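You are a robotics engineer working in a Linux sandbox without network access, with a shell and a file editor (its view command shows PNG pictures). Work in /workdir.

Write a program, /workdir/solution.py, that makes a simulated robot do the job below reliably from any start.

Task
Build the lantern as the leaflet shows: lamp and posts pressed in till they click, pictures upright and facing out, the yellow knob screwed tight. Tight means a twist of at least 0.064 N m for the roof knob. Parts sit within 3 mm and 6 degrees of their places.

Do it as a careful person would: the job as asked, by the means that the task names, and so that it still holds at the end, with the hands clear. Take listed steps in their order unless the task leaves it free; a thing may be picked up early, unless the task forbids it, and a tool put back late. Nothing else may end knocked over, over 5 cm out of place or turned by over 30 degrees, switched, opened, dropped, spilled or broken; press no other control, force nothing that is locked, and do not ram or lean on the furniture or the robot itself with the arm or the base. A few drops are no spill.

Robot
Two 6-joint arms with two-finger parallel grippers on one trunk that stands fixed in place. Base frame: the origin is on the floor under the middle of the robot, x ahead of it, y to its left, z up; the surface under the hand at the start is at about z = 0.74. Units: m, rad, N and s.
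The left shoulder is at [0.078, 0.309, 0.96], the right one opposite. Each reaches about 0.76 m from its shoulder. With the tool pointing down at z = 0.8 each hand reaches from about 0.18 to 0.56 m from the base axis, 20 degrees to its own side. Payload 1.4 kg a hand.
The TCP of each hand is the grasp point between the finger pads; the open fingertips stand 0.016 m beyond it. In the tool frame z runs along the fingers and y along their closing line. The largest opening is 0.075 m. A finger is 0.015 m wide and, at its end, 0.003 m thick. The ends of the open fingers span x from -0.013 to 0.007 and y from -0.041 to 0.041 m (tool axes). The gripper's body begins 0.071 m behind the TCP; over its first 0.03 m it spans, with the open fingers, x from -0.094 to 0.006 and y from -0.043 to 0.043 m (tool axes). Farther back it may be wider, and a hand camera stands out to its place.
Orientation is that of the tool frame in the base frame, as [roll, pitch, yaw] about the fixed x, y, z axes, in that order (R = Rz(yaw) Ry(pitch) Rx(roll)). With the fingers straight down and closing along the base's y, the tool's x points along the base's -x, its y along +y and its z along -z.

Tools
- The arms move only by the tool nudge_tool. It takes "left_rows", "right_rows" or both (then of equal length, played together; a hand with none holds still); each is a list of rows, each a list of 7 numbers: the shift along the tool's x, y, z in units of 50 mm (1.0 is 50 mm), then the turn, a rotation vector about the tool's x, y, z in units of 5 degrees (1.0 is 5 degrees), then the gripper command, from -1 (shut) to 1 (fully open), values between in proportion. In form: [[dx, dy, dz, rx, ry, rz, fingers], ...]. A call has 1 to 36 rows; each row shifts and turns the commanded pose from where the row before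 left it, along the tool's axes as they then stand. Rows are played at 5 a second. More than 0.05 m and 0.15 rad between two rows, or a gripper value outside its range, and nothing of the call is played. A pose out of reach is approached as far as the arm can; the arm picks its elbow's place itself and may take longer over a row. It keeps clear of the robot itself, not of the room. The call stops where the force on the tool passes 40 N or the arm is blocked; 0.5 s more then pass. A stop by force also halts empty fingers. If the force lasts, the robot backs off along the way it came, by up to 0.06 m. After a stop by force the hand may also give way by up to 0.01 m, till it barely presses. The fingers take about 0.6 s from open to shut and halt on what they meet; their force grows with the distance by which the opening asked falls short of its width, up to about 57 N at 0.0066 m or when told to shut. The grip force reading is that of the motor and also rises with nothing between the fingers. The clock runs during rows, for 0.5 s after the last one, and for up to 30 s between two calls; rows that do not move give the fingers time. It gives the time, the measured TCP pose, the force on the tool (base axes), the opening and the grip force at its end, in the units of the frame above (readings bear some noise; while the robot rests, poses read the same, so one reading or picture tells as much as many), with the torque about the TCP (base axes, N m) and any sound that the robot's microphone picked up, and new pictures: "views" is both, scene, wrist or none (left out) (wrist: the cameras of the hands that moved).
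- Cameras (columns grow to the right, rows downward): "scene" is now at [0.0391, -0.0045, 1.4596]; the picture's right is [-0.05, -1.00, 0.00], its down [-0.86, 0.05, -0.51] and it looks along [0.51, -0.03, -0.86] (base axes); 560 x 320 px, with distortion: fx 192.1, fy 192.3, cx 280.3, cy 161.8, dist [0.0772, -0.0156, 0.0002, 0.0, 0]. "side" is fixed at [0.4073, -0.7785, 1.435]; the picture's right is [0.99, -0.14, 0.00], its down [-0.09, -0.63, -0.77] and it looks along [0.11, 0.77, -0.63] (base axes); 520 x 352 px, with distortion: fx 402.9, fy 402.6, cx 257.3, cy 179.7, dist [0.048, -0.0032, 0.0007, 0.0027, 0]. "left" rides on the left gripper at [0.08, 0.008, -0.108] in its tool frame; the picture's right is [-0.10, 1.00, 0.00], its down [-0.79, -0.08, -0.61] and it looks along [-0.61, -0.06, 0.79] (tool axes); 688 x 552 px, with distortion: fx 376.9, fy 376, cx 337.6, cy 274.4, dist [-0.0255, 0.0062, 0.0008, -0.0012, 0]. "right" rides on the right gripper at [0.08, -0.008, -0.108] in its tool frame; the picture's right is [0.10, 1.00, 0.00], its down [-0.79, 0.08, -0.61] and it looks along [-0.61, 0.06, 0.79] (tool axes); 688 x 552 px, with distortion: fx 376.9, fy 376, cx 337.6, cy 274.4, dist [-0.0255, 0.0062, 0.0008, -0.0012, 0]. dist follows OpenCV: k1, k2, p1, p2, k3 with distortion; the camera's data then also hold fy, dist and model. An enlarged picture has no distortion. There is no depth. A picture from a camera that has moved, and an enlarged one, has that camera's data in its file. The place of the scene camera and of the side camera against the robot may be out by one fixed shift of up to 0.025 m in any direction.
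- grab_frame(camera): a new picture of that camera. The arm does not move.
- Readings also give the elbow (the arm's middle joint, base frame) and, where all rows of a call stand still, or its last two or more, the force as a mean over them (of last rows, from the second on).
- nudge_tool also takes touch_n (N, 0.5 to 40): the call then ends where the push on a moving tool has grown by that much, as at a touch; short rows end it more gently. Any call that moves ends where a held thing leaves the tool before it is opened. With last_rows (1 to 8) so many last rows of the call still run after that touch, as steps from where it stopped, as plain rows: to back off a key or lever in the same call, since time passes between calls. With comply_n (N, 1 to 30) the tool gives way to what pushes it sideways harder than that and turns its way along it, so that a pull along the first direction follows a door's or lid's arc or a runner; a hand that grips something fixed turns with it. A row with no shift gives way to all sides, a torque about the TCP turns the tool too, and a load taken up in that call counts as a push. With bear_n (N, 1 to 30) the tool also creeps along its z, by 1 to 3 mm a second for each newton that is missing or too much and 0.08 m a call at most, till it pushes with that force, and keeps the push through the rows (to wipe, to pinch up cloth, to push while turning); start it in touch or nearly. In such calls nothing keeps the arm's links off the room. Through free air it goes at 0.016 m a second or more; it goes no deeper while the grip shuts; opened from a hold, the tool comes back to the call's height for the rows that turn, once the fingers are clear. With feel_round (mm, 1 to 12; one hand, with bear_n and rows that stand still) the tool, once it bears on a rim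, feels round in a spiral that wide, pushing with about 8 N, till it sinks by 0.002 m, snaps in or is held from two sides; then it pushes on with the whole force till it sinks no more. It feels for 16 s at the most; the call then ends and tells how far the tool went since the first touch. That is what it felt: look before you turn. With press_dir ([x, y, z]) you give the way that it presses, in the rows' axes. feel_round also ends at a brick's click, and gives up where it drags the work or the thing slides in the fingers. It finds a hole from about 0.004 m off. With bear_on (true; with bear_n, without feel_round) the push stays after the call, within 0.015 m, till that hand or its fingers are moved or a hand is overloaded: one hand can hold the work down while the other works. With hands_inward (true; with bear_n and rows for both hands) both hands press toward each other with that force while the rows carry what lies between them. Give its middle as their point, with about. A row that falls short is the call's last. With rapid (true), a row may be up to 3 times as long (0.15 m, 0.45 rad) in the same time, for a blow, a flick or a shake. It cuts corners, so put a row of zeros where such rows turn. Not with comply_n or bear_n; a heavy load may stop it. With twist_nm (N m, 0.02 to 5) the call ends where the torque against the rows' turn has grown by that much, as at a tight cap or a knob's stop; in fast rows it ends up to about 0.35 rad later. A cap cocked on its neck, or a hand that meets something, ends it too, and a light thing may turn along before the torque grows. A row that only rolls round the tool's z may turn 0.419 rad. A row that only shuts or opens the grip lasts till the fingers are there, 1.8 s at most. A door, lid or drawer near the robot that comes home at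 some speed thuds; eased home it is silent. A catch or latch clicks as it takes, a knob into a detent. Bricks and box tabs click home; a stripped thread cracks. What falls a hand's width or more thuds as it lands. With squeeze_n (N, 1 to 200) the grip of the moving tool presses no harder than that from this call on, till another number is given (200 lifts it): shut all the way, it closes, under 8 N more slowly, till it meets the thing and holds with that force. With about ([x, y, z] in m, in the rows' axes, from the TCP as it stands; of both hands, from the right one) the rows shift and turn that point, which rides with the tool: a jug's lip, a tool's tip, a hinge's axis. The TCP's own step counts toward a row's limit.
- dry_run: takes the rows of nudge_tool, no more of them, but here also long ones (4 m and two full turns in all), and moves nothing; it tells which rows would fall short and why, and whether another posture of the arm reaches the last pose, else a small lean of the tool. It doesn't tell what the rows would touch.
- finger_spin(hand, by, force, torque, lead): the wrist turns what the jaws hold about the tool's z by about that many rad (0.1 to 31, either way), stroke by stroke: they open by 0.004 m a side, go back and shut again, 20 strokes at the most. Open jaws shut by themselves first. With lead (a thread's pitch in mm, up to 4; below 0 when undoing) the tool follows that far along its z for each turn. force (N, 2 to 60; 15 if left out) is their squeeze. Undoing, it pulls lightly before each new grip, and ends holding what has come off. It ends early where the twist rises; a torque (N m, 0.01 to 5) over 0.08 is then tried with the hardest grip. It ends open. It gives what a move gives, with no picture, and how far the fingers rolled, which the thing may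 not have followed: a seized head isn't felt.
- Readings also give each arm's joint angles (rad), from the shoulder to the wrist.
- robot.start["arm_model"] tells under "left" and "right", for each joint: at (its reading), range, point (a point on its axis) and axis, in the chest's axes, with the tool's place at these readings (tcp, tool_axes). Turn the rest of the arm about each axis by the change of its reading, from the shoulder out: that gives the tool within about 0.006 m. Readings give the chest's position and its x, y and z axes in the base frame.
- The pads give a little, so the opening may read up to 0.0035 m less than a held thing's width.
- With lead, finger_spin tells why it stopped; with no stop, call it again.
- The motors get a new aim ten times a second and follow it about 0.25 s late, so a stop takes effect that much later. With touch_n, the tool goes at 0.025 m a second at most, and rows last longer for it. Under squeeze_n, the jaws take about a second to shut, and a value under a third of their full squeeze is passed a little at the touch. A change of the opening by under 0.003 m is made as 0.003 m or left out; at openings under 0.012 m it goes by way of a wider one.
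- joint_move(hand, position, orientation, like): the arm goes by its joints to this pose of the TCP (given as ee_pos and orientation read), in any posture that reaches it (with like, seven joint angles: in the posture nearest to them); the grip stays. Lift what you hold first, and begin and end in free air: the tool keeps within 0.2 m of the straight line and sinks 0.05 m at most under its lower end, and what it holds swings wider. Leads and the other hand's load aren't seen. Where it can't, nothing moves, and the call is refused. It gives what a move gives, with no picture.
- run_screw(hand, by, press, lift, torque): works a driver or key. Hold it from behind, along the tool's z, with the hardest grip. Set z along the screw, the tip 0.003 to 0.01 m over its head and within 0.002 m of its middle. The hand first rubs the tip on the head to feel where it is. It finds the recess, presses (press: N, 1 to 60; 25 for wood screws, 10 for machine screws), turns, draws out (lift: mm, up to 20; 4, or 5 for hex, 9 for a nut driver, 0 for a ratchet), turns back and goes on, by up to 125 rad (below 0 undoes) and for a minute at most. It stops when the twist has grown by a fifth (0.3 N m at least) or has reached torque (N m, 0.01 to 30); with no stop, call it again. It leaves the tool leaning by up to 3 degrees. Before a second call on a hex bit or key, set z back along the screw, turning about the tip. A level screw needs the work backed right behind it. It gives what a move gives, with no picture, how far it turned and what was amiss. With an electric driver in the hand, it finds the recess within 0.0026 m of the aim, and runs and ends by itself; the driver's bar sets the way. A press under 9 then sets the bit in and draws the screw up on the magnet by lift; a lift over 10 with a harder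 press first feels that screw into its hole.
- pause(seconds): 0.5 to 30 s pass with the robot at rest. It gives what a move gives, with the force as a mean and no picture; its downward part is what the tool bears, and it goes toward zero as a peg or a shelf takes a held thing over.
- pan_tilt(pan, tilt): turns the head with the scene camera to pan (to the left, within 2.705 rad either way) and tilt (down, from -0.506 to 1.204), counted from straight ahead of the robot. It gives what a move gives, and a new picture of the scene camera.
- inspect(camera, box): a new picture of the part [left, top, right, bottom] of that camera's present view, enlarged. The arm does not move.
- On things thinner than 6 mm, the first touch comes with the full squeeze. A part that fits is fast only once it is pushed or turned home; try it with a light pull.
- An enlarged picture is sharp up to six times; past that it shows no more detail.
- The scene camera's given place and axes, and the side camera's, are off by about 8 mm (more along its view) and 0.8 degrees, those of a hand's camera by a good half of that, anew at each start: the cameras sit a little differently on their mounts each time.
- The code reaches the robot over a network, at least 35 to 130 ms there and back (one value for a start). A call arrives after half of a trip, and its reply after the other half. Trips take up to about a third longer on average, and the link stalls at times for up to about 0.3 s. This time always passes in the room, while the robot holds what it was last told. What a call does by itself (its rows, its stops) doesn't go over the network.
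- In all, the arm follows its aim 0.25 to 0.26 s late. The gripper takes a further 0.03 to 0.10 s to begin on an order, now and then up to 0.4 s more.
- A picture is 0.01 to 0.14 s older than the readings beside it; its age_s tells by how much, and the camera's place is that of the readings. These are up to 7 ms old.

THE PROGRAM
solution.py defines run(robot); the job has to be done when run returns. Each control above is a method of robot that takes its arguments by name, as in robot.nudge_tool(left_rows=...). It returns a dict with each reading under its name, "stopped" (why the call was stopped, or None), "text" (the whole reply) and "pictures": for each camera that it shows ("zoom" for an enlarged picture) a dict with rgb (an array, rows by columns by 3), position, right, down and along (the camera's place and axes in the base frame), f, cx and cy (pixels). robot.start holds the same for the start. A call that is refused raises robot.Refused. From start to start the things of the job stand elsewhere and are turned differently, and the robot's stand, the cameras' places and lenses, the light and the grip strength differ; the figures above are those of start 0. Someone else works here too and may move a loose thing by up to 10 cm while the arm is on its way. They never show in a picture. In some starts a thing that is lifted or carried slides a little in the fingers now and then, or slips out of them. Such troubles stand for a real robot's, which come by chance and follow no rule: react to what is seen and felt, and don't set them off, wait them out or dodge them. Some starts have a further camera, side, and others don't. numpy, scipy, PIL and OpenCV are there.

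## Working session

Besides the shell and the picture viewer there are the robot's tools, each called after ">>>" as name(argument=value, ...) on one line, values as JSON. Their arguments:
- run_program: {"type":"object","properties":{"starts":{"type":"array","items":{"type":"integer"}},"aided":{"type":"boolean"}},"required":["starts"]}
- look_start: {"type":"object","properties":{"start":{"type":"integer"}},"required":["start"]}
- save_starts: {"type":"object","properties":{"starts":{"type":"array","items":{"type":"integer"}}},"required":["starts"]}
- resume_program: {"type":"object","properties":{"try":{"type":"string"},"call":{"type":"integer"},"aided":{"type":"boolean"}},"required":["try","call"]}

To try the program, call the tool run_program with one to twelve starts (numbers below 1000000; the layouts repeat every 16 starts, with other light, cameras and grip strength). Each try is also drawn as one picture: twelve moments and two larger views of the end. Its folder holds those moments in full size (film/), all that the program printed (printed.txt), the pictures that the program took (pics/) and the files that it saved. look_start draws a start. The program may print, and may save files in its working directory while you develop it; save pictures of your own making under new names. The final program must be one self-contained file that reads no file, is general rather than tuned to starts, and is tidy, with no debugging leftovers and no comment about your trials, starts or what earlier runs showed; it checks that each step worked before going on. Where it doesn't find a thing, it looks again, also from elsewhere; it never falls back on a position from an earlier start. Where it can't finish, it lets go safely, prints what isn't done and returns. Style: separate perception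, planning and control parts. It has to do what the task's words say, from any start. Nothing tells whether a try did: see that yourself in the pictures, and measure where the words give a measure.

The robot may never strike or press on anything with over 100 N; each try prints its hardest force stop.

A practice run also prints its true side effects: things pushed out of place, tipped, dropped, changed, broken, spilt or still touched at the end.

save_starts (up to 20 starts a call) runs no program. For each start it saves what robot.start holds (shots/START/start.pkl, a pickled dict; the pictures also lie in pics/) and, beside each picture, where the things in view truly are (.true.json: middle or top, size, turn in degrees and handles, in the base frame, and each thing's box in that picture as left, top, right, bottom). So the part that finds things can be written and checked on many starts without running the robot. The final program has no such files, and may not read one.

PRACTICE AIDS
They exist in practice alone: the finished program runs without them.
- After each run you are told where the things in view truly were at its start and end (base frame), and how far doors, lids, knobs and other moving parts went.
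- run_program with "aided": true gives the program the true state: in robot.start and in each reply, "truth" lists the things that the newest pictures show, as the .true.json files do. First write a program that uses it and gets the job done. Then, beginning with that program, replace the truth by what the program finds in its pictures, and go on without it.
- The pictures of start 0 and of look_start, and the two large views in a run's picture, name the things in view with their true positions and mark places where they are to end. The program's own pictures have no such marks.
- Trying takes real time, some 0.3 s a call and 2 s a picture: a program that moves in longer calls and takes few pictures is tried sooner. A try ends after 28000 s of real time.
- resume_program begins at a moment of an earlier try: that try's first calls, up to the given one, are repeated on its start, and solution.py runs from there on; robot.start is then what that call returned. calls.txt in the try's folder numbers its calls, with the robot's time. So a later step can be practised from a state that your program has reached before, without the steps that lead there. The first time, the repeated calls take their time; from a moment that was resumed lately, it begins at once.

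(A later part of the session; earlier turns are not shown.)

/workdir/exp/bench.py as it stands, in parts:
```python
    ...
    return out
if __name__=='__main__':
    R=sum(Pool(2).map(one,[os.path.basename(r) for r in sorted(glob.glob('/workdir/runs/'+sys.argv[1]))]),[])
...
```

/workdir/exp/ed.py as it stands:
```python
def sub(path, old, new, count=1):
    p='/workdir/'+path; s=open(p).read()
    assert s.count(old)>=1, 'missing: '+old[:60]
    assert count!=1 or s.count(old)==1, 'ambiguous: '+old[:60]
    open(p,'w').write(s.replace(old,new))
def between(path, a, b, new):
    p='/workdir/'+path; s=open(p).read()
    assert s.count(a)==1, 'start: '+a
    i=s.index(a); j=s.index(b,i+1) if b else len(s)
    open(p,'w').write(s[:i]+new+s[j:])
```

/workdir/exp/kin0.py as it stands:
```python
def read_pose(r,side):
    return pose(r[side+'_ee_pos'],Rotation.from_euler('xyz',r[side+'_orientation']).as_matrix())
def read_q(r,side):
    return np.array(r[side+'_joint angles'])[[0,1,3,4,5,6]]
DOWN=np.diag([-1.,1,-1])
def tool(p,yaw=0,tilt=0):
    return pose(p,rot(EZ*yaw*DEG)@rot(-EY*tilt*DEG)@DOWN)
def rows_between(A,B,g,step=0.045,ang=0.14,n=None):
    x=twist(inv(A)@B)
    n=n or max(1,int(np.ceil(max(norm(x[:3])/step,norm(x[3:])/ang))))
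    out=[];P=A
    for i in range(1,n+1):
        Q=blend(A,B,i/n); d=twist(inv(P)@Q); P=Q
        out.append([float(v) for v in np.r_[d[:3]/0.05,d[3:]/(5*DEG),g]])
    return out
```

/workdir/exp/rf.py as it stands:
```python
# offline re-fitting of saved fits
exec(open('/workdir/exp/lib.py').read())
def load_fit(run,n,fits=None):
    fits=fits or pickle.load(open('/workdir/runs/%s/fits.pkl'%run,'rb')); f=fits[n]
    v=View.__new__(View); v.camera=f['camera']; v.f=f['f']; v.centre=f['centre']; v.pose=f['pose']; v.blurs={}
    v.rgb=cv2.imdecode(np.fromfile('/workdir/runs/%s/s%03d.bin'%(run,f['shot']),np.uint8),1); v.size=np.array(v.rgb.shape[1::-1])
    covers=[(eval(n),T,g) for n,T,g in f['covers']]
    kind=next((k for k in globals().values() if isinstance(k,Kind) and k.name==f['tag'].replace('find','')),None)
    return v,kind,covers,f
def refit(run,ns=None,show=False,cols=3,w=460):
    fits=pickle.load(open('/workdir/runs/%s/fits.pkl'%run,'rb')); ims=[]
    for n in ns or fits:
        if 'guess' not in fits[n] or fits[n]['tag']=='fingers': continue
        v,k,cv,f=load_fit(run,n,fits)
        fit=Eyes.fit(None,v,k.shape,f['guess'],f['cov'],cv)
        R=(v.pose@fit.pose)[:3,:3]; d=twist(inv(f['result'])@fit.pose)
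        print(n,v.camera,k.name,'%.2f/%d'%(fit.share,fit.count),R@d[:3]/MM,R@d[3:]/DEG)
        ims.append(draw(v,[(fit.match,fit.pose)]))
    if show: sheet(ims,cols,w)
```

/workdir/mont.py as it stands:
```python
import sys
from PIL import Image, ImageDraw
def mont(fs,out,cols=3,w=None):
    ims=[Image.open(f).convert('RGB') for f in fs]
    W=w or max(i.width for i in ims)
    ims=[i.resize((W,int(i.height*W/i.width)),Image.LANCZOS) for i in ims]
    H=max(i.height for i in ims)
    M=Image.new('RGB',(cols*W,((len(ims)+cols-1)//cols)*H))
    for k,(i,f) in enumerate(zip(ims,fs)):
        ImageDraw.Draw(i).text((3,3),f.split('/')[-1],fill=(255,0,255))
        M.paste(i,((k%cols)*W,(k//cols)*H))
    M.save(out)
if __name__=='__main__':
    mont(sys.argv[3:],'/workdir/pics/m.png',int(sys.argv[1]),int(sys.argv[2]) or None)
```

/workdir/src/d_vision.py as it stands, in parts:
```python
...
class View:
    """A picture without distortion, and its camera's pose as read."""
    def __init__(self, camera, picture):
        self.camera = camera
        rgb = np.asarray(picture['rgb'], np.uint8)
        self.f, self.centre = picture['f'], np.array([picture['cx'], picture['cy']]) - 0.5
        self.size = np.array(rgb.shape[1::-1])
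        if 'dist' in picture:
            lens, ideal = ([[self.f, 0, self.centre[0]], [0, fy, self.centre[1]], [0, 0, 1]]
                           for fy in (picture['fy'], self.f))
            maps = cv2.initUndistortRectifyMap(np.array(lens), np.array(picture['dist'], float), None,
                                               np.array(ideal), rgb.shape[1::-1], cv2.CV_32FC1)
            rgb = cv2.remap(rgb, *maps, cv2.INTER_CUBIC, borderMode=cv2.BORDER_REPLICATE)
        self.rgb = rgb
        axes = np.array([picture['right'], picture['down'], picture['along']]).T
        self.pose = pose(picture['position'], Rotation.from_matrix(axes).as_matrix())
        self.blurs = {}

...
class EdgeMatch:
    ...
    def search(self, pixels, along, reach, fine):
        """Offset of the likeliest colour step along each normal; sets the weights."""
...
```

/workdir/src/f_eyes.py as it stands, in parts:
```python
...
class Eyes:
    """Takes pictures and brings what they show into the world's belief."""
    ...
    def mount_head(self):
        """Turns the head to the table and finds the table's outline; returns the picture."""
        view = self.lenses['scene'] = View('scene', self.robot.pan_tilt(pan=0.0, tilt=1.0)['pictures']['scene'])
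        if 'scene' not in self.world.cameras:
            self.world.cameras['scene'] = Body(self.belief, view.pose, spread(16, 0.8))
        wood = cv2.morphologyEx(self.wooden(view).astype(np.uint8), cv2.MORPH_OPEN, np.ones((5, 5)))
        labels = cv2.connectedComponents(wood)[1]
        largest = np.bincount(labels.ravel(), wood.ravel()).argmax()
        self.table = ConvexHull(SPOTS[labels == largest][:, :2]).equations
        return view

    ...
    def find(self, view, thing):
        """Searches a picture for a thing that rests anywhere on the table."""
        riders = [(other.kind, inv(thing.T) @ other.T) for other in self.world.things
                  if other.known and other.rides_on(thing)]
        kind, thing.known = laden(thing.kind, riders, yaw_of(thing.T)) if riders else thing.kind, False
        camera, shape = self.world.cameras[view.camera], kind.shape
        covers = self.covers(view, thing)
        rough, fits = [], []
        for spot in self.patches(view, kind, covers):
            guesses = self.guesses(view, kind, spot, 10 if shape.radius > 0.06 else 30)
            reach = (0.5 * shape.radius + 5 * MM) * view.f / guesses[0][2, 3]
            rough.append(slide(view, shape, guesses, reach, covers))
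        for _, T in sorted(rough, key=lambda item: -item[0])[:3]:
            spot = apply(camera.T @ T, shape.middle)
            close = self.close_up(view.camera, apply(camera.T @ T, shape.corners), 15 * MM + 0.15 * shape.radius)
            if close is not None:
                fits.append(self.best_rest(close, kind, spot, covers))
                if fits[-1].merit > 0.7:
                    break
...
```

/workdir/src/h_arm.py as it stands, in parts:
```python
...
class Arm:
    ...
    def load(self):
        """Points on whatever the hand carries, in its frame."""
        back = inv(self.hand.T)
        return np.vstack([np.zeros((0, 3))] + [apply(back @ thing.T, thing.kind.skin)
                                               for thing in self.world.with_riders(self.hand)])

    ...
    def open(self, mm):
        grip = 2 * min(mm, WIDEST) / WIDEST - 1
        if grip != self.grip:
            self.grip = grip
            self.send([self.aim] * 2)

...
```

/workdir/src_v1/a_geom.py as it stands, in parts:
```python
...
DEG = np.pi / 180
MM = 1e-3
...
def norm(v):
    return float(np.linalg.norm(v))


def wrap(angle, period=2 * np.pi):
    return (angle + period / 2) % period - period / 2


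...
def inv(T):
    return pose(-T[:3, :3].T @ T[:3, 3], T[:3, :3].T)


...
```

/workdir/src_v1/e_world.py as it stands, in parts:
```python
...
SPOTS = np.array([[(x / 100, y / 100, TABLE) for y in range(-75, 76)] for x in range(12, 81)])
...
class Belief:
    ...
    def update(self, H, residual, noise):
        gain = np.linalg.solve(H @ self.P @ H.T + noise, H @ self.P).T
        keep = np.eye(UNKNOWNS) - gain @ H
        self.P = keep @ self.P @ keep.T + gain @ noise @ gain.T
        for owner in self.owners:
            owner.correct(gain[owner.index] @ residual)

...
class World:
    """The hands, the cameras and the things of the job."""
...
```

```bash
cd /workdir && cat exp/lib.py | head -30; cat > exp/roll.py <<'E'
exec(open('/workdir/exp/rf.py').read())
import glob,os
for r in sorted(glob.glob('/workdir/runs/03[67]_*')):
    run=os.path.basename(r)
    fits=pickle.load(open(r+'/fits.pkl','rb')) or {}
    out=[]
    for n,f in fits.items():
        if f['tag']=='lamp' and f['camera']!='scene' and n<75:
            fi=[c for c in f['covers'] if c[0].startswith('fingers') and c[2]<2e-3][0]
            L=inv(fi[1])@f['result']
            w=int(fi[0][8:-1])
            if abs(L[1,2])>.5: continue
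            c=L[1,:3]
            out.append('%d:%s%.0f'%(n,'H' if w<41 else 'o',wrap(np.arctan2(c[1],c[0]),np.pi/2)/DEG))
    print(run,' '.join(out[:22]))
E
python exp/roll.py
```

```text
import glob as _g
for _f in sorted(_g.glob('/workdir/src/[a-h]_*.py'))+['/workdir/exp/kin0.py','/workdir/exp/dbg.py']:
    exec(compile(open(_f).read(),_f,'exec'))
036_start1 29:o-0 30:o1 31:H1 32:H1 33:o1 38:o1 39:o1 40:H1 41:H2 43:H2 45:H2 48:o1 49:o-0 50:o0 52:o0 65:o-0 66:o-0 67:H-0 69:H-0
036_start2 36:o-1 37:o-0 38:H-1 39:H-1 41:H-1 43:H-1 45:H-1 48:o-1 49:o-0 50:o0 52:o0 57:o0 58:o-0 59:H-0 61:H-0
036_start3 25:o0 26:o0 27:H0 28:H0 29:o1 34:o-1 35:o0 36:H0 37:H0 39:H0 41:H0 43:H0 45:H0 47:H0 49:H0 52:o1 53:o0 54:o-1 56:o0 69:o0 70:o-0 71:H0
036_start4 25:o3 26:o3 27:H3 28:H3 29:o4 34:o-1 35:o0 36:H-0 37:H-0 39:H-0 41:H-0 43:H-0 45:H-0 47:H-0 50:o-0 51:o-0 52:o0 54:o-0 67:o-0 68:o0 69:H0 71:H0
037_start10 27:o1 28:o1 29:H1 30:H2 32:H4 34:H4 36:H3 38:H3 40:H4 42:H4 44:H4 46:H4 48:H4 50:H4 52:H4 54:H4 56:H4 59:H3 60:H3 62:H3 64:H3 66:H4
037_start11 27:o-0 28:o-1 29:H-1 30:H-1 31:o-1 36:o-1 37:o-0 38:H-1 39:H-1 41:H-1 43:H-1 46:o-1 47:o-0 48:o-0 50:o-0 63:o-0 64:o0 65:H0 71:o-0 72:o0 73:H0
037_start12 
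037_start13 29:o0 30:o0 31:H1 32:H1 33:o-0 38:o-0 39:o0 40:H-1 41:H-1 43:H-1 45:H-1 47:H-1 49:H-1 51:H-1 53:H-1 55:H-1 57:H-1 59:H-1 61:H-1 63:H-1 65:H-1 68:o-1
037_start14 27:o-1 28:o-1 29:H-1 30:H-2 31:o-1 36:o-1 37:o-1 38:H-1 39:H-2 40:H-5 43:H-4 45:H-4 47:H-4 49:H-4 51:H-4 52:H-4 53:H-4 54:o-3
037_start17 29:o0 30:o0 31:H0 32:H0 33:o-1 38:o-1 39:o0 40:H-0 41:H-0 43:H0 45:H0 48:o0 49:o0 50:o0 52:o0 73:o-1 74:o-0
037_start19 25:o-0 26:o-0 27:H-1 28:H-1 29:o0 34:o-0 35:o-0 36:H2 37:H1 39:H1 41:H1 44:o2 45:o-0 46:o-1 48:o-1 61:o0 62:o-0 63:H-0 65:H-0
037_start5 26:o-0 27:o1 28:H1 29:H1 31:H1 33:H1 36:o-0 37:o0 38:o-0 40:o-0 41:o0 42:o0 44:o0 49:o0 50:o-0 51:H-0 53:H-0
037_start6 27:o29 28:o28 29:H29 30:H29 32:H29 34:H29 35:H29 37:H26 38:H29 40:H28 42:H7 43:H7 45:H7 47:H7 49:H7 51:H7 53:H7 55:H6 57:H6 59:H7 62:H7 63:H7
037_start7 27:o1 28:o0 29:H0 30:H-0 31:o1 36:o-0 37:o0 38:H1 39:H1 41:H1 43:H1 46:o1 47:o-0 48:o-1 50:o0 63:o0 64:o1 65:H0 67:H0
037_start8 37:o24 38:o25 39:H24 40:H23 42:H23 44:H23 46:H23 48:H23 50:H23 52:H22 54:H22 56:H22 58:H22 60:H22 62:H23 65:H22 66:H23 68:H23 70:H23 72:H23 74:H24
037_start9 
```

```bash
cd /workdir && cat > exp/stat.py <<'E'
import glob,re,sys,collections
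for f in sorted(glob.glob('/workdir/runs/%s*/log.txt'%sys.argv[1])):
    step=None; tries=collections.OrderedDict(); big=[]; last=''
    for l in open(f):
        m=re.search(r'STEP (\d+)',l)
        if m: step=int(m[1]); tries[step]=0
        if ' hold w' in l:
            d=[float(x) for x in re.findall(r'-?\d+\.\d*',l.split('[')[2])]
            if max(map(abs,d[3:]))>3.5 or max(map(abs,d[:3]))>3: big.append('s%d%s%s'%(step,l.split()[0],[round(x) for x in d]))
        if 'push 3' in l and step: tries[step]+=1
    print(f.split('/')[3],' '.join(str(v) for k,v in tries.items() if k>2),' '.join(big[:7]).replace(', ',','))
E
python exp/stat.py '03[67]'
```

```text
036_start1 1 0 1 1 0 
036_start2 1 0 1 1 1 1 2 2 2 2 2 1 
036_start3 2 0 1 1 1 0 
036_start4 4 0 1 1 1 1 2 2 2 2 2 1 
037_start10 6 0 1 1 1 1 2 2 2 2 2 1 
037_start11 1 1 1 1 1 1 2 2 3 2 2 1 
037_start12  
037_start13 4 0 1 1 1 1 2 2 2 3 2 1 
037_start14 0 s3[53][-1,0,0,1,0,-10]
037_start17 1 0 1 1 1 1 2 2 2 3 2 1 s12[429][4,0,1,0,-1,0] s14[593][2,0,0,0,-4,0]
037_start19 1 0 1 1 1 1 2 2 2 2 2 1 
037_start5 3 0 1 1 2 1 2 2 2 2 2 1 
037_start6 24 s3[69][-2,1,3,-1,5,0] s3[77][-1,-6,2,-18,-2,-11]
037_start7 1 0 1 1 1 1 1 2 2 2 2 1 
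037_start8 24 
037_start9  
```

```bash
cd /workdir && head -30 runs/037_start12/log.txt | cut -c1-150; ls runs/037_start12/pics | head -5; python mont.py 2 700 runs/037_start12/pics/$(ls runs/037_start12/pics | grep scene.png | sed -n 2p) runs/037_start12/v00[4-6]*panelrack* runs/037_start9/pics/$(ls runs/037_start9/pics | grep scene.png | sed -n 2p); cat exp/ff2.py | head -40
```

```text
[0] STEP 0 looking over the table real 0s
[8]     v001 find scene leaflet 0.91/181 [ 694.4 -282.2  853.4] yaw 9 tilt 0
[9]     v002 find scene roof 1.00/243 [ 310.1 -250.7  773.3] yaw 9 tilt 1
[10]     v003 find scene base 1.00/288 [ 472.8 -231.7  755.8] yaw 77 tilt 0
[11]     v004 find scene post rack 0.82/388 [482.3  16.6 797.5] yaw 0 tilt 1
[12]     v005 find scene panel rack 0.59/235 [ 483.8 -327.5  788.7] yaw 0 tilt 1
[13]     v006 find scene panel rack 0.48/74 [ 703.5 -111.5  787.1] yaw -80 tilt 1
[14]     v007 find scene panel rack 0.26/76 [696.4 377.4 798. ] yaw -90 tilt 1
[15]     v008 find scene stand 0.50/60 [374.8 -53.7 747. ] yaw 1 tilt 3
[16]     v009 find scene stand 0.19/21 [503.5 190.8 738. ] yaw 114 tilt 0
[17]     v010 find scene stand 0.81/25 [746.1 -77.9 745.9] yaw 100 tilt 0
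[18]     v011 find scene lamp 1.00/62 [500.2 190.  754.7] yaw 117 tilt 90
[19]     v012 find scene knob 0.93/157 [337.9  60.2 752.5] yaw 67 tilt 90
[19] STEP 1 checking the arms real 23s
[20]     v013 mount left True 0.99 [11]
[23]     v014 left base ok 0.93/263 [2] [ -7.3 -15.2  28.4] [-3.7 -1.4 -0.2]
[23]     v015 left roof ok 0.82/266 [1] [-0.6  0.7  0.5] [ 0.1  0.2 -0. ]
[25]     v016 left roof ok 1.00/251 [5] [-1.  -5.8 -0.9] [-1.   0.2 -0.1]
[28]     v017 left base ok 0.99/267 [2] [3.9 0.9 2.3] [-0.1 -0.2  0.4]
[31]     v018 mount right True 0.99 [7]
[33]     v019 right base ok 0.89/258 [0] [ 7.9 -1.1  0.3] [-0.7 -1.2  0.7]
[35]     v020 right roof ok 1.00/190 [1] [-0.1  1.7  1.2] [ 0.4  0.3 -0.1]
[35]     v021 right base ok 1.00/193 [1] [ 0.  -0.  -0.5] [-0.1  0.1  0. ]
[37]     v022 right base ok 1.00/286 [1] [ 0.1 -1.8  2.6] [ 0.1  0.3 -0.1]
[38] STEP 2 finding the parts real 68s
[40]     v023 find scene panel rack 0.58/257 [ 477.7 -321.9  783.8] yaw 1 tilt 0
[41]     v024 find scene panel rack 0.55/115 [685.9 -99.6 795.7] yaw -80 tilt 0
[42]     v025 find scene panel rack 0.22/79 [393.9  28.6 785.8] yaw -2 tilt 7
[42]   SEARCH panel rack
[47]     v026 find left panel rack 0.59/213 [ 475.8 -317.5  783.4] yaw 1 tilt 1
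000_left.json
000_left.png
000_right.json
000_right.png
000_scene.json
__name__='x'
exec(open('/workdir/exp/ff.py').read())
from scipy.spatial import cKDTree
DZ=[0,12,27,38,48,56]
def hand(w=75,zt=15.5,f0=3.5,f1=5,f6=7,**k):
    S=[]
    f=[f1+(f6-f1)*d/56 for d in DZ]
    sec=[[(x,y,zt-d) for x in (k[f'e{i}'],f[i]) for y in (w/2+k['gap']+k['toe']*d/56,w/2+k[f't{i}'])] for i,d in enumerate(DZ)]
    for s in (-1,1):
        for a,b in zip(sec,sec[1:]): S.append(Solid(np.array(a+b)*(1,s,1),'dark'))
    for so in S: so.edges=[e for e in so.edges if abs(e[0][2]-e[1][2])>1e-6 or e[0][2]>(zt-2.1)*MM]
    S.append(Solid(block((-94,6),100,(-100,zt-75))))
    return Shape(S,spacing=1.5*MM)
d=dict(gap=0,toe=1,zt=14.5,f1=7.2,f6=8)
for i,(e,t) in enumerate(zip([-3.5,-14,-27,-39,-54,-75],[2.7,4.8,7.5,12,16,19])): d[f'e{i}']=e; d[f't{i}']=t
groups=[dict(G=g,C=cov(4.5,.45),views=[(x[0],75)]) for x,g in zip(D,G)]
for run in ('2','18'):
    s,lg=pickle.load(open(f'runs/006_start{run}/log.pkl','rb'))
    for c in ('left','right'):
        R=[s]+[r for t,sd,_,r in lg if t=='fing' and sd==c]
        vs=[(View(c,r['pictures'][c]),round(r[c+'_width']*1e3,1)) for r in R]; print([w for v,w in vs])
        vs=[x for x in vs if x[1]>5]
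        groups.append(dict(G=inv(vs[0][0].pose)@read_pose(s,c),C=cov(4.5,.45),views=vs))
for tag,a,b,c in log:
    if c is not None and len(groups)!=38:
        v=View('left',c); groups.append(dict(G=inv(v.pose)@read_pose(a,'right'),C=cov(15,5),views=[(v,75)],side=1))
sh=hand(**d)
for g in groups:
    v=g['views'][0][0]; sc,T=slide(v,sh,[g['G']],90 if 'side' in g else 35); g['T']=Fit(v,sh,g['G'],g['C'],14,start=T).pose
keys=list(d)
for it in range(9):
    r=max(2,6*.7**it); nk=len(keys); H=np.zeros((nk+6*len(groups),)*2); b=np.zeros(len(H)); H[:nk,:nk]+=np.eye(nk)*.3; cache={}
    for gi,g in enumerate(groups):
        sl=np.r_[np.arange(nk),nk+6*gi+np.arange(6)]
        for v,w in g['views']:
            if w not in cache:
                sh=hand(w,**d); dP=[]
                for k in keys:
                    s2=hand(w,**{**d,k:d[k]+1e-3}); dist,j=cKDTree(s2.points).query(sh.points); dP.append(np.where(dist[:,None]<1e-5,(s2.points[j]-sh.points)/1e-3,0))
                cache[w]=sh,dP,cKDTree(sh.points)
```

View /workdir/pics/m.png

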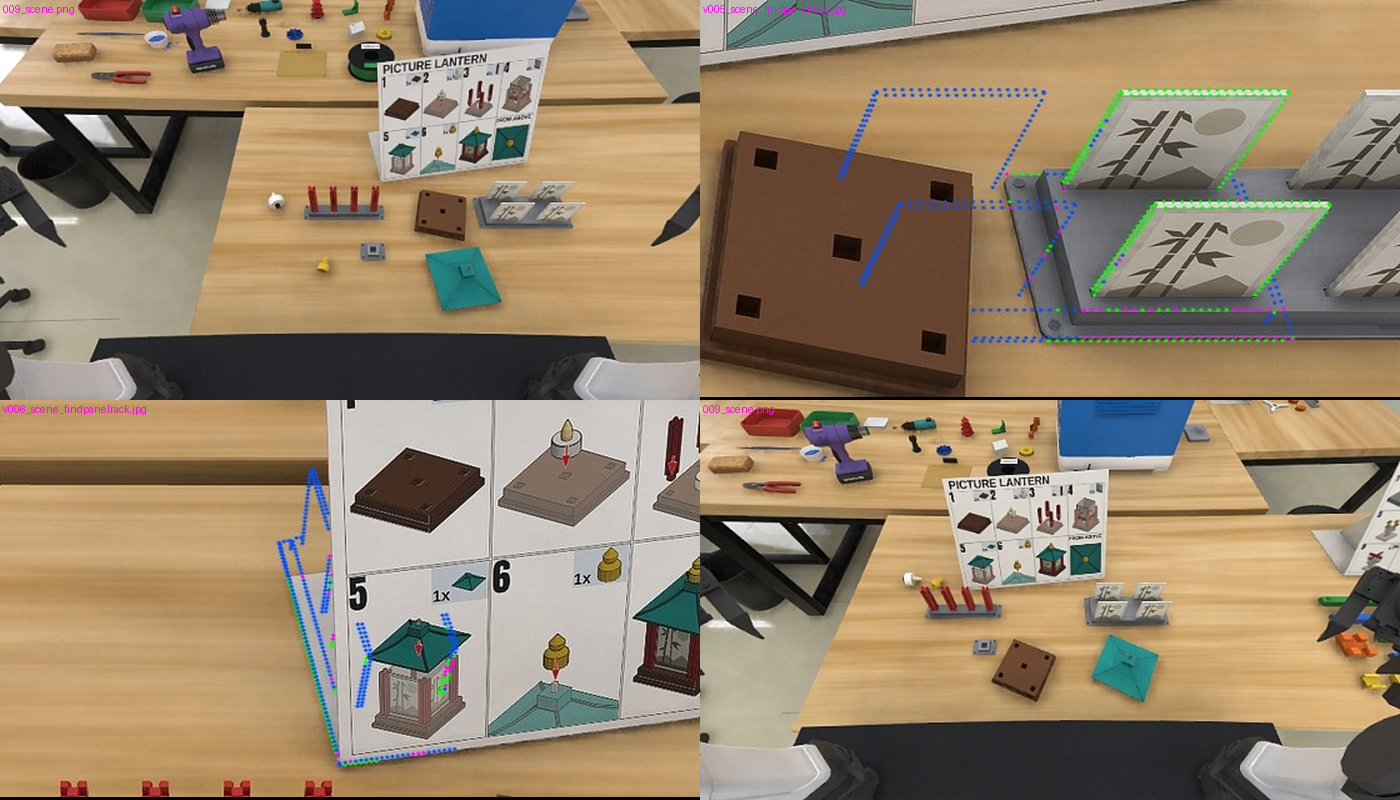

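```bash
cd /workdir && ls shots | tr '\n' ' '; ls shots/1/pics; python - <<'E'
import json
d=json.load(open('/workdir/shots/1/pics/000_scene.true.json'))
print(type(d), (d if isinstance(d,list) else d['things'])[:3])
print([t['name'] for t in (d if isinstance(d,list) else d['things'])])
E
head -40 runs/037_start9/log.txt | cut -c1-130; cat exp/dbg.py
```

```text
0 1 10 11 12 13 14 15 2 3 4 5 6 7 8 9 000_left.json
000_left.png
000_left.true.json
000_right.json
000_right.png
000_right.true.json
000_scene.json
000_scene.png
000_scene.true.json
000_side.json
000_side.png
000_side.true.json
<class 'dict'> [{'name': 'lantern base', 'centre': [0.391, 0.0, 0.753], 'size': [0.122, 0.122, 0.026], 'yaw': 72.0, 'tilt': 0, 'foot_top_z': [0.74, 0.766], 'box': [259, 133, 309, 179]}, {'name': 'picture panel', 'centre': [0.45, -0.18, 0.789], 'size': [0.075, 0.003, 0.09], 'yaw': -90.0, 'tilt': 0, 'foot_top_z': [0.744, 0.834], 'box': [329, 126, 357, 141]}, {'name': 'picture panel', 'centre': [0.51, -0.18, 0.789], 'size': [0.075, 0.003, 0.09], 'yaw': -90.0, 'tilt': 0, 'foot_top_z': [0.744, 0.834]}]
['lantern base', 'picture panel', 'picture panel', 'picture panel', 'picture panel', 'lantern roof', 'corner post', 'corner post', 'corner post', 'corner post', 'candle lamp', 'roof knob', 'leaflet']
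[0] STEP 0 looking over the table real 0s
[8]     v001 find scene leaflet 0.34/49 [ 686.3 -729.9  852.1] yaw 5 tilt 4
[9]     v002 find scene leaflet 0.16/35 [ 512.8 -301.9  891.8] yaw -0 tilt 1
[10]     v003 find scene roof 1.00/225 [ 314.4 -187.7  771.3] yaw 63 tilt 2
[11]     v004 find scene panel rack 0.92/506 [ 497.9 -222.5  784.5] yaw 1 tilt 1
[12]     v005 find scene stand 0.05/14 [ 190.9 -488.8  745.8] yaw 1 tilt 0
[12] STEP 1 checking the arms real 17s
[13]     v006 mount left True 0.97 [1]
[15]     v007 left roof ok 1.00/247 [2] [-13.3 -30.4  11.4] [-2.3 -1.1 -2.1]
[17]     v008 left roof ok 0.94/305 [1] [2.  0.1 0.4] [-0.1 -0.5  0.7]
[19]     v009 left roof ok 0.99/222 [1] [-1.8 -0.8  0.9] [-0.2  0.2 -0.2]
[22]     v010 mount right True 0.94 [5]
[24]     v011 right roof ok 1.00/206 [3] [-8.3 -0.7  4.4] [-0.   4.1 -2.5]
[26]     v012 right roof ok 1.00/227 [1] [-0.1 -0.6 -1.2] [-0.1  0.1 -0.1]
[29]     v013 right roof ok 1.00/229 [1] [2.4 1.5 0.9] [ 0.1 -0.3 -0.1]
[30] STEP 2 finding the parts real 58s
[31]   SEARCH base
[48]   SETBACK the base is nowhere to be seen
[53]   SEARCH base
[71]   SETBACK the base is nowhere to be seen
[76]   SEARCH base
[93]   SETBACK the base is nowhere to be seen
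[98]   SEARCH base
[116]   SETBACK the base is nowhere to be seen
[121]   SEARCH base
[138]   SETBACK the base is nowhere to be seen
[143]   SEARCH base
[161]   SETBACK the base is nowhere to be seen
[161] GAVE UP finding the parts
import pickle,json,glob,time
np.set_printoptions(precision=2,suppress=True,linewidth=200)
def draw(view,matches,scale=1,crop=False):
    im=cv2.resize(view.rgb,None,fx=scale,fy=scale,interpolation=cv2.INTER_CUBIC).copy(); allp=[]
    for m,T in matches:
        if not len(m.local): continue
        e,_=m.errors(T); px=view.project(apply(T,m.local)); allp.append(px)
        for p,w,ee in zip(px,m.weight,e):
            c=(0,255,0) if w>0 and abs(ee)<1.2 else (255,0,255) if w>0 else (0,80,255)
            cv2.circle(im,tuple(((p+.5)*scale*16-8).round().astype(int)),20,c,-1,cv2.LINE_AA,4)
    if crop and allp:
        p=np.vstack(allp)*scale; a=np.maximum(p.min(0)-30,0).astype(int); b=(p.max(0)+30).astype(int); im=im[a[1]:b[1],a[0]:b[0]]
    return im
def sheet(ims,cols=3,w=600,h=None,out='/workdir/pics/m.png'):
    h=h or int(w*.8); rows=(len(ims)+cols-1)//cols; M=np.zeros((rows*h,cols*w,3),np.uint8)
    for k,i in enumerate(ims):
        s=min(w/i.shape[1],h/i.shape[0]); i=cv2.resize(i,(int(i.shape[1]*s),int(i.shape[0]*s)),interpolation=cv2.INTER_AREA if s<1 else cv2.INTER_CUBIC)
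        M[k//cols*h:k//cols*h+i.shape[0],k%cols*w:k%cols*w+i.shape[1]]=i
    cv2.imwrite(out,M[:,:,::-1])
def load_view(f,cam='x'):
    p=json.load(open(f.replace('.png','.json'))); p['rgb']=cv2.imread(f)[:,:,::-1].copy(); return View(cam,p)
def cov(mm,deg):
    return np.diag(np.r_[np.ones(3)*np.array(mm)*MM,np.ones(3)*np.array(deg)*DEG]**2)
def fit_dims(make,d0,data,iters=5,reach=5,free=None,C=None):
    """data: list of [view,T,covers]; joint least squares over poses and dims"""
    d=dict(d0); keys=free or list(d)
    for it in range(iters):
        sh=make(**d); r=max(2*max(1,sh.roughness*6000),reach*.75**it); H=np.eye(len(keys))*0.5; g=np.zeros(len(keys))
        shs=[make(**{**d,k:d[k]+1e-3}) for k in keys]
        from scipy.spatial import cKDTree
        dP=[]
        for s2 in shs:
            dist,j=cKDTree(s2.points).query(sh.points); dP.append(np.where(dist[:,None]<1e-5,(s2.points[j]-sh.points)/1e-3,0))
        tree=cKDTree(sh.points); keep=[]
        for item in data:
            v,T,cv=item
            m=EdgeMatch(v,sh,T,r,cv,True); e,J=m.errors(T); w=m.weight/(1+(e/(r*.4))**2)**2
            idx=tree.query(m.local)[1]
            Jd=np.array([(J[:,:3]*p[idx]).sum(1) for p in dP]).T
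            A=(J.T*w)@J+np.linalg.inv(C if C is not None else cov(3,1)); B=(J.T*w)@Jd; a=J.T@(w*e)
            H+=(Jd.T*w)@Jd-B.T@np.linalg.solve(A,B); g+=Jd.T@(w*e)-B.T@np.linalg.solve(A,a); keep.append((A,B,a))
        dd=-np.linalg.solve(H,g)
        for item,(A,B,a) in zip(data,keep): item[1]=item[1]@untwist(-np.linalg.solve(A,a+B@dd))
        for k,x in zip(keys,dd): d[k]+=x
    sd=np.sqrt(np.diag(np.linalg.inv(H)))*.5
    print({k:'%.2f+-%.2f'%(d[k],s) for k,s in zip(keys,sd)})
    return d
```

```bash
cd /workdir && cp -r src src_v2 && cat > exp/sv.py <<'E'
# offline survey on saved pictures, close-ups by upsampling
exec(open('/workdir/exp/lib.py').read())
import sys,os
from multiprocessing import Pool
class Fake:
    def __init__(s,f):
        s.p=json.load(open(f.replace('.png','.json'))); s.p['rgb']=cv2.imread(f)[:,:,::-1].copy(); s.v=View('scene',s.p); s.n=0
    def pan_tilt(s,**k): return dict(pictures=dict(scene=s.p))
    def grab_frame(s,**k): return s.pan_tilt()
    def inspect(s,camera,box):
        s.n+=1; v=s.v; z=v.size[0]/(box[2]-box[0]); M=np.array([[z,0,(0.5-box[0])*z-.5],[0,z,(0.5-box[1])*z-.5]])
        p={k:s.p[k] for k in ('position','right','down','along')}
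        p.update(rgb=cv2.warpAffine(v.rgb,M,tuple(v.size.tolist()),flags=cv2.INTER_CUBIC),f=v.f*z,cx=(v.centre[0]+.5-box[0])*z,cy=(v.centre[1]+.5-box[1])*z)
        return dict(pictures=dict(zoom=p))
def one(a):
    f,n=a
    start=pickle.load(open('/workdir/shots/%d/start.pkl'%n,'rb'))
    tr=[t for c in glob.glob('/workdir/shots/%d/pics/*scene.true.json'%n) for t in json.load(open(c))['things']]
    w=World(start); r=Fake(f); e=Eyes(r,w); v=e.mount_head(); out=[]; t0=time.time()
    for th,name in ((w.leaflet,'leaflet'),(w.roof,'roof'),(w.base,'base'),(w.post_rack,'post'),(w.panel_rack,'panel'),(w.stand,'stand'),(w.lamp,'lamp'),(w.knob,'knob')):
        ms=[]; old=Eyes.best_rest
        e.best_rest=lambda *a:(ms.append(old(e,*a)),ms[-1])[1]
        ok=e.find(v,th); c=[t['centre'] for t in tr if t['name'].endswith(name)]
        d=norm((th.middle-np.mean(c,0))[:2])/MM if ok and c else -1
        out.append('%s %s%.2f/%d %3.0f'%(name[:4],'' if ok else 'X',max([m.merit for m in ms],default=0),len(ms),d))
    return f.split('/')[3]+' '+' | '.join(out)+' %.0fs'%(time.time()-t0)
if __name__=='__main__':
    A=[(sorted(glob.glob(r+'/pics/*scene.png'))[1],int(r.split('start')[-1])%16) for r in sorted(glob.glob('/workdir/runs/'+sys.argv[1]))]
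    A+=[('/workdir/shots/%s/pics/000_scene.png'%n,int(n)) for n in sys.argv[2:]]
    for l in Pool(2).imap(one,A): print(l)
E
python - <<'E'
exec(open('/workdir/exp/ed.py').read())
sub('src/f_eyes.py','''        labels = cv2.connectedComponents(wood)[1]
        largest = np.bincount(labels.ravel(), wood.ravel()).argmax()
        self.table = ConvexHull(SPOTS[labels == largest][:, :2]).equations
''','''        self.table = ConvexHull(SPOTS[wood > 0][:, :2]).equations
''')
sub('src/f_eyes.py','reach = (0.5 * shape.radius + 5 * MM)','reach = (0.8 * shape.radius + 3 * MM)')
E
time python exp/sv.py '03[67]_*' 0 15
```

```text
036_start1 leaf 0.69/3  14 | roof 0.67/1  22 | base 0.84/1  23 | post X0.27/1  -1 | pane X0.40/3  -1 | stan X0.33/3  -1 | lamp 0.60/3  23 | knob X0.30/1  -1 6s
036_start2 leaf 0.71/1   7 | roof 0.74/1  17 | base 0.91/1  14 | post X0.24/1  -1 | pane X0.47/3  -1 | stan X0.33/3  -1 | lamp 0.92/1  13 | knob X0.32/1  -1 5s
036_start3 leaf 0.81/1  -1 | roof 0.67/1   6 | base 0.81/1   8 | post X0.17/1  -1 | pane X0.25/3  -1 | stan X0.34/3  -1 | lamp X0.58/3  -1 | knob X0.44/1  -1 5s
036_start4 leaf 0.60/2   9 | roof 0.64/1  10 | base 0.78/1  14 | post X0.15/1  -1 | pane X0.34/3  -1 | stan 0.64/3  -1 | lamp 0.75/1  28 | knob X0.36/1  -1 5s
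037_start10 leaf 0.76/1  -1 | roof 0.81/1  17 | base 0.71/1  14 | post X0.18/1  -1 | pane X0.45/3  -1 | stan X0.31/3  -1 | lamp 0.91/1  15 | knob 0.61/1  13 5s
037_start11 leaf 0.75/1  -1 | roof X0.44/1  -1 | base X0.58/3  -1 | post X0.21/1  -1 | pane X0.12/3  -1 | stan X0.37/3  -1 | lamp 0.66/3  25 | knob X0.38/2  -1 6s
037_start12 leaf 0.72/1  19 | roof 0.79/1   7 | base 0.77/1   8 | post X0.39/1  -1 | pane X0.39/3  -1 | stan X0.42/3  -1 | lamp 0.75/1   7 | knob X0.46/1  -1 5s
037_start13 leaf 0.74/1  21 | roof 0.70/1  18 | base 0.79/1  13 | post X0.12/1  -1 | pane X0.25/3  -1 | stan X0.25/3  -1 | lamp 0.78/1  15 | knob X0.40/1  -1 5s
037_start14 leaf 0.74/1  10 | roof 0.59/1  12 | base X0.38/3  -1 | post X0.15/1  -1 | pane X0.31/3  -1 | stan X0.31/3  -1 | lamp X0.45/3  -1 | knob X0.49/1  -1 6s
037_start17 leaf 0.66/3  11 | roof 0.62/1   8 | base 0.77/1  10 | post X0.17/1  -1 | pane X0.36/3  -1 | stan X0.31/3  -1 | lamp X0.50/3  -1 | knob X0.21/1  -1 6s
037_start19 leaf 0.81/1  -1 | roof 0.60/1  19 | base 0.60/3  25 | post X0.17/1  -1 | pane X0.48/3  -1 | stan X0.50/3  -1 | lamp 0.73/1  23 | knob X0.36/1  -1 6s
037_start5 leaf 0.72/1  -1 | roof X0.58/2  -1 | base 0.76/1   5 | post X0.18/1  -1 | pane X0.28/3  -1 | stan X0.29/3  -1 | lamp 0.70/3   6 | knob X0.24/1  -1 6s
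037_start6 leaf 0.77/1  -1 | roof 0.65/1  14 | base 0.74/1  12 | post X0.00/0  -1 | pane X0.43/3  -1 | stan X0.33/3  -1 | lamp 0.61/3  10 | knob X0.48/1  -1 5s
037_start7 leaf 0.74/1  -1 | roof 0.68/1  14 | base 0.76/1  13 | post X0.00/0  -1 | pane X0.35/3  -1 | stan X0.52/3  -1 | lamp X0.55/3  -1 | knob X0.32/1  -1 5s
037_start8 leaf 0.85/1  26 | roof 0.87/1  23 | base 0.69/1  21 | post X0.00/0  -1 | pane X0.34/3  -1 | stan X0.39/3  -1 | lamp 0.71/1  21 | knob X0.53/1  -1 4s
037_start9 leaf 0.80/1  18 | roof 0.68/1  21 | base 0.90/1  18 | post X0.25/2  -1 | pane X0.42/3  -1 | stan X0.31/3  -1 | lamp X0.58/3  -1 | knob X0.33/1  -1 6s
0 leaf 0.85/1  -1 | roof X0.56/1  -1 | base 0.87/1   5 | post X0.16/1  -1 | pane X0.41/3  -1 | stan X0.29/3  -1 | lamp X0.58/3  -1 | knob X0.29/1  -1 5s
15 leaf 0.78/1   6 | roof 0.78/1  11 | base 0.87/1  13 | post X0.27/1  -1 | pane X0.42/3  -1 | stan X0.29/3  -1 | lamp 0.75/1  17 | knob X0.37/1  -1 5s
real	0m51.785s
user	1m38.284s
sys	0m0.672s
```

```bash
cd /workdir && for r in runs/03[67]_*; do echo -n "$(basename $r): "; sed -n '/STEP 0/,/STEP 3/p' $r/log.txt | grep "find \|SEARCH\|STEP [12]" | head -24 | awk '{ if ($2=="STEP") printf "| "; else if ($2=="SEARCH") printf "SEARCH "; else { s=($6=="rack")?$7:$6; split(s,a,"/"); printf "%s%s:%s ", ($4=="scene"?"":"W"), substr($5,1,4), substr(a[1],2) } }'; echo; done
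```

```text
036_start1: leaf:.93 roof:.00 base:.00 post:.87 pane:.93 stan:.54 stan:.76 stan:.86 lamp:.00 knob:.95 | | 
036_start2: leaf:.93 roof:.00 base:.00 post:.85 pane:.92 stan:.50 stan:.33 stan:.86 lamp:.00 knob:.97 | | 
036_start3: leaf:.82 roof:.00 base:.00 post:.80 pane:.92 stan:.52 stan:.12 lamp:.00 knob:.98 | | 
036_start4: leaf:.92 roof:.00 base:.98 post:.88 pane:.92 stan:.50 stan:.31 lamp:.99 knob:.96 | | 
037_start10: leaf:.79 roof:.00 base:.93 post:.66 pane:.89 stan:.56 stan:.12 lamp:.00 knob:.97 | | 
037_start11: leaf:.86 roof:.99 base:.96 post:.84 pane:.91 stan:.50 stan:.13 stan:.95 lamp:.97 knob:.90 | | 
037_start12: leaf:.91 roof:.00 base:.00 post:.82 pane:.59 pane:.48 pane:.26 stan:.50 stan:.19 stan:.81 lamp:.00 knob:.93 | | pane:.58 pane:.55 pane:.22 SEARCH Wpane:.59 Wpane:.27 Wpane:.11 Wpane:.10 Wpane:.29 Wpane:.24 
037_start13: leaf:.36 leaf:.95 roof:.00 base:.00 post:.80 pane:.90 stan:.48 stan:.23 stan:.84 lamp:.00 knob:.91 | | 
037_start14: leaf:.81 roof:.00 base:.98 post:.92 pane:.93 stan:.50 stan:.43 lamp:.00 knob:.95 | | 
037_start17: leaf:.90 roof:.00 base:.00 post:.79 pane:.90 stan:.52 stan:.81 stan:.12 lamp:.00 | | knob:.60 SEARCH Wknob:.92 
037_start19: leaf:.81 roof:.00 base:.99 post:.81 pane:.92 stan:.52 stan:.13 lamp:.00 knob:.95 | | 
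037_start5: leaf:.79 roof:.00 base:.00 post:.82 pane:.92 stan:.50 stan:.29 stan:.08 lamp:.97 knob:.84 | | 
037_start6: leaf:.87 roof:.00 base:.98 post:.84 pane:.91 stan:.56 stan:.23 lamp:.94 knob:.88 | | 
037_start7: leaf:.89 roof:.00 base:.99 post:.83 pane:.92 stan:.42 stan:.15 lamp:.00 knob:.92 | | 
037_start8: leaf:.91 roof:.00 base:.00 post:.80 pane:.92 stan:.46 stan:.27 lamp:.00 knob:.96 | | 
037_start9: leaf:.34 leaf:.16 roof:.00 pane:.92 stan:.05 | | SEARCH SEARCH SEARCH SEARCH SEARCH SEARCH 
```

```bash
cd /workdir && python - <<'E'
import glob,cv2,numpy as np
ims=[]
for r in ['036_start1','037_start6','037_start12','037_start7','036_start3','037_start10']:
    f=sorted(glob.glob('/workdir/runs/%s/*findstand*'%r))[0]; im=cv2.imread(f); ims.append(cv2.resize(im[80:240,190:370],None,fx=3,fy=3,interpolation=cv2.INTER_CUBIC))
cv2.imwrite('/workdir/pics/m.png',np.vstack([np.hstack(ims[:3]),np.hstack(ims[3:])]))
E
```

```text
(no output)
```

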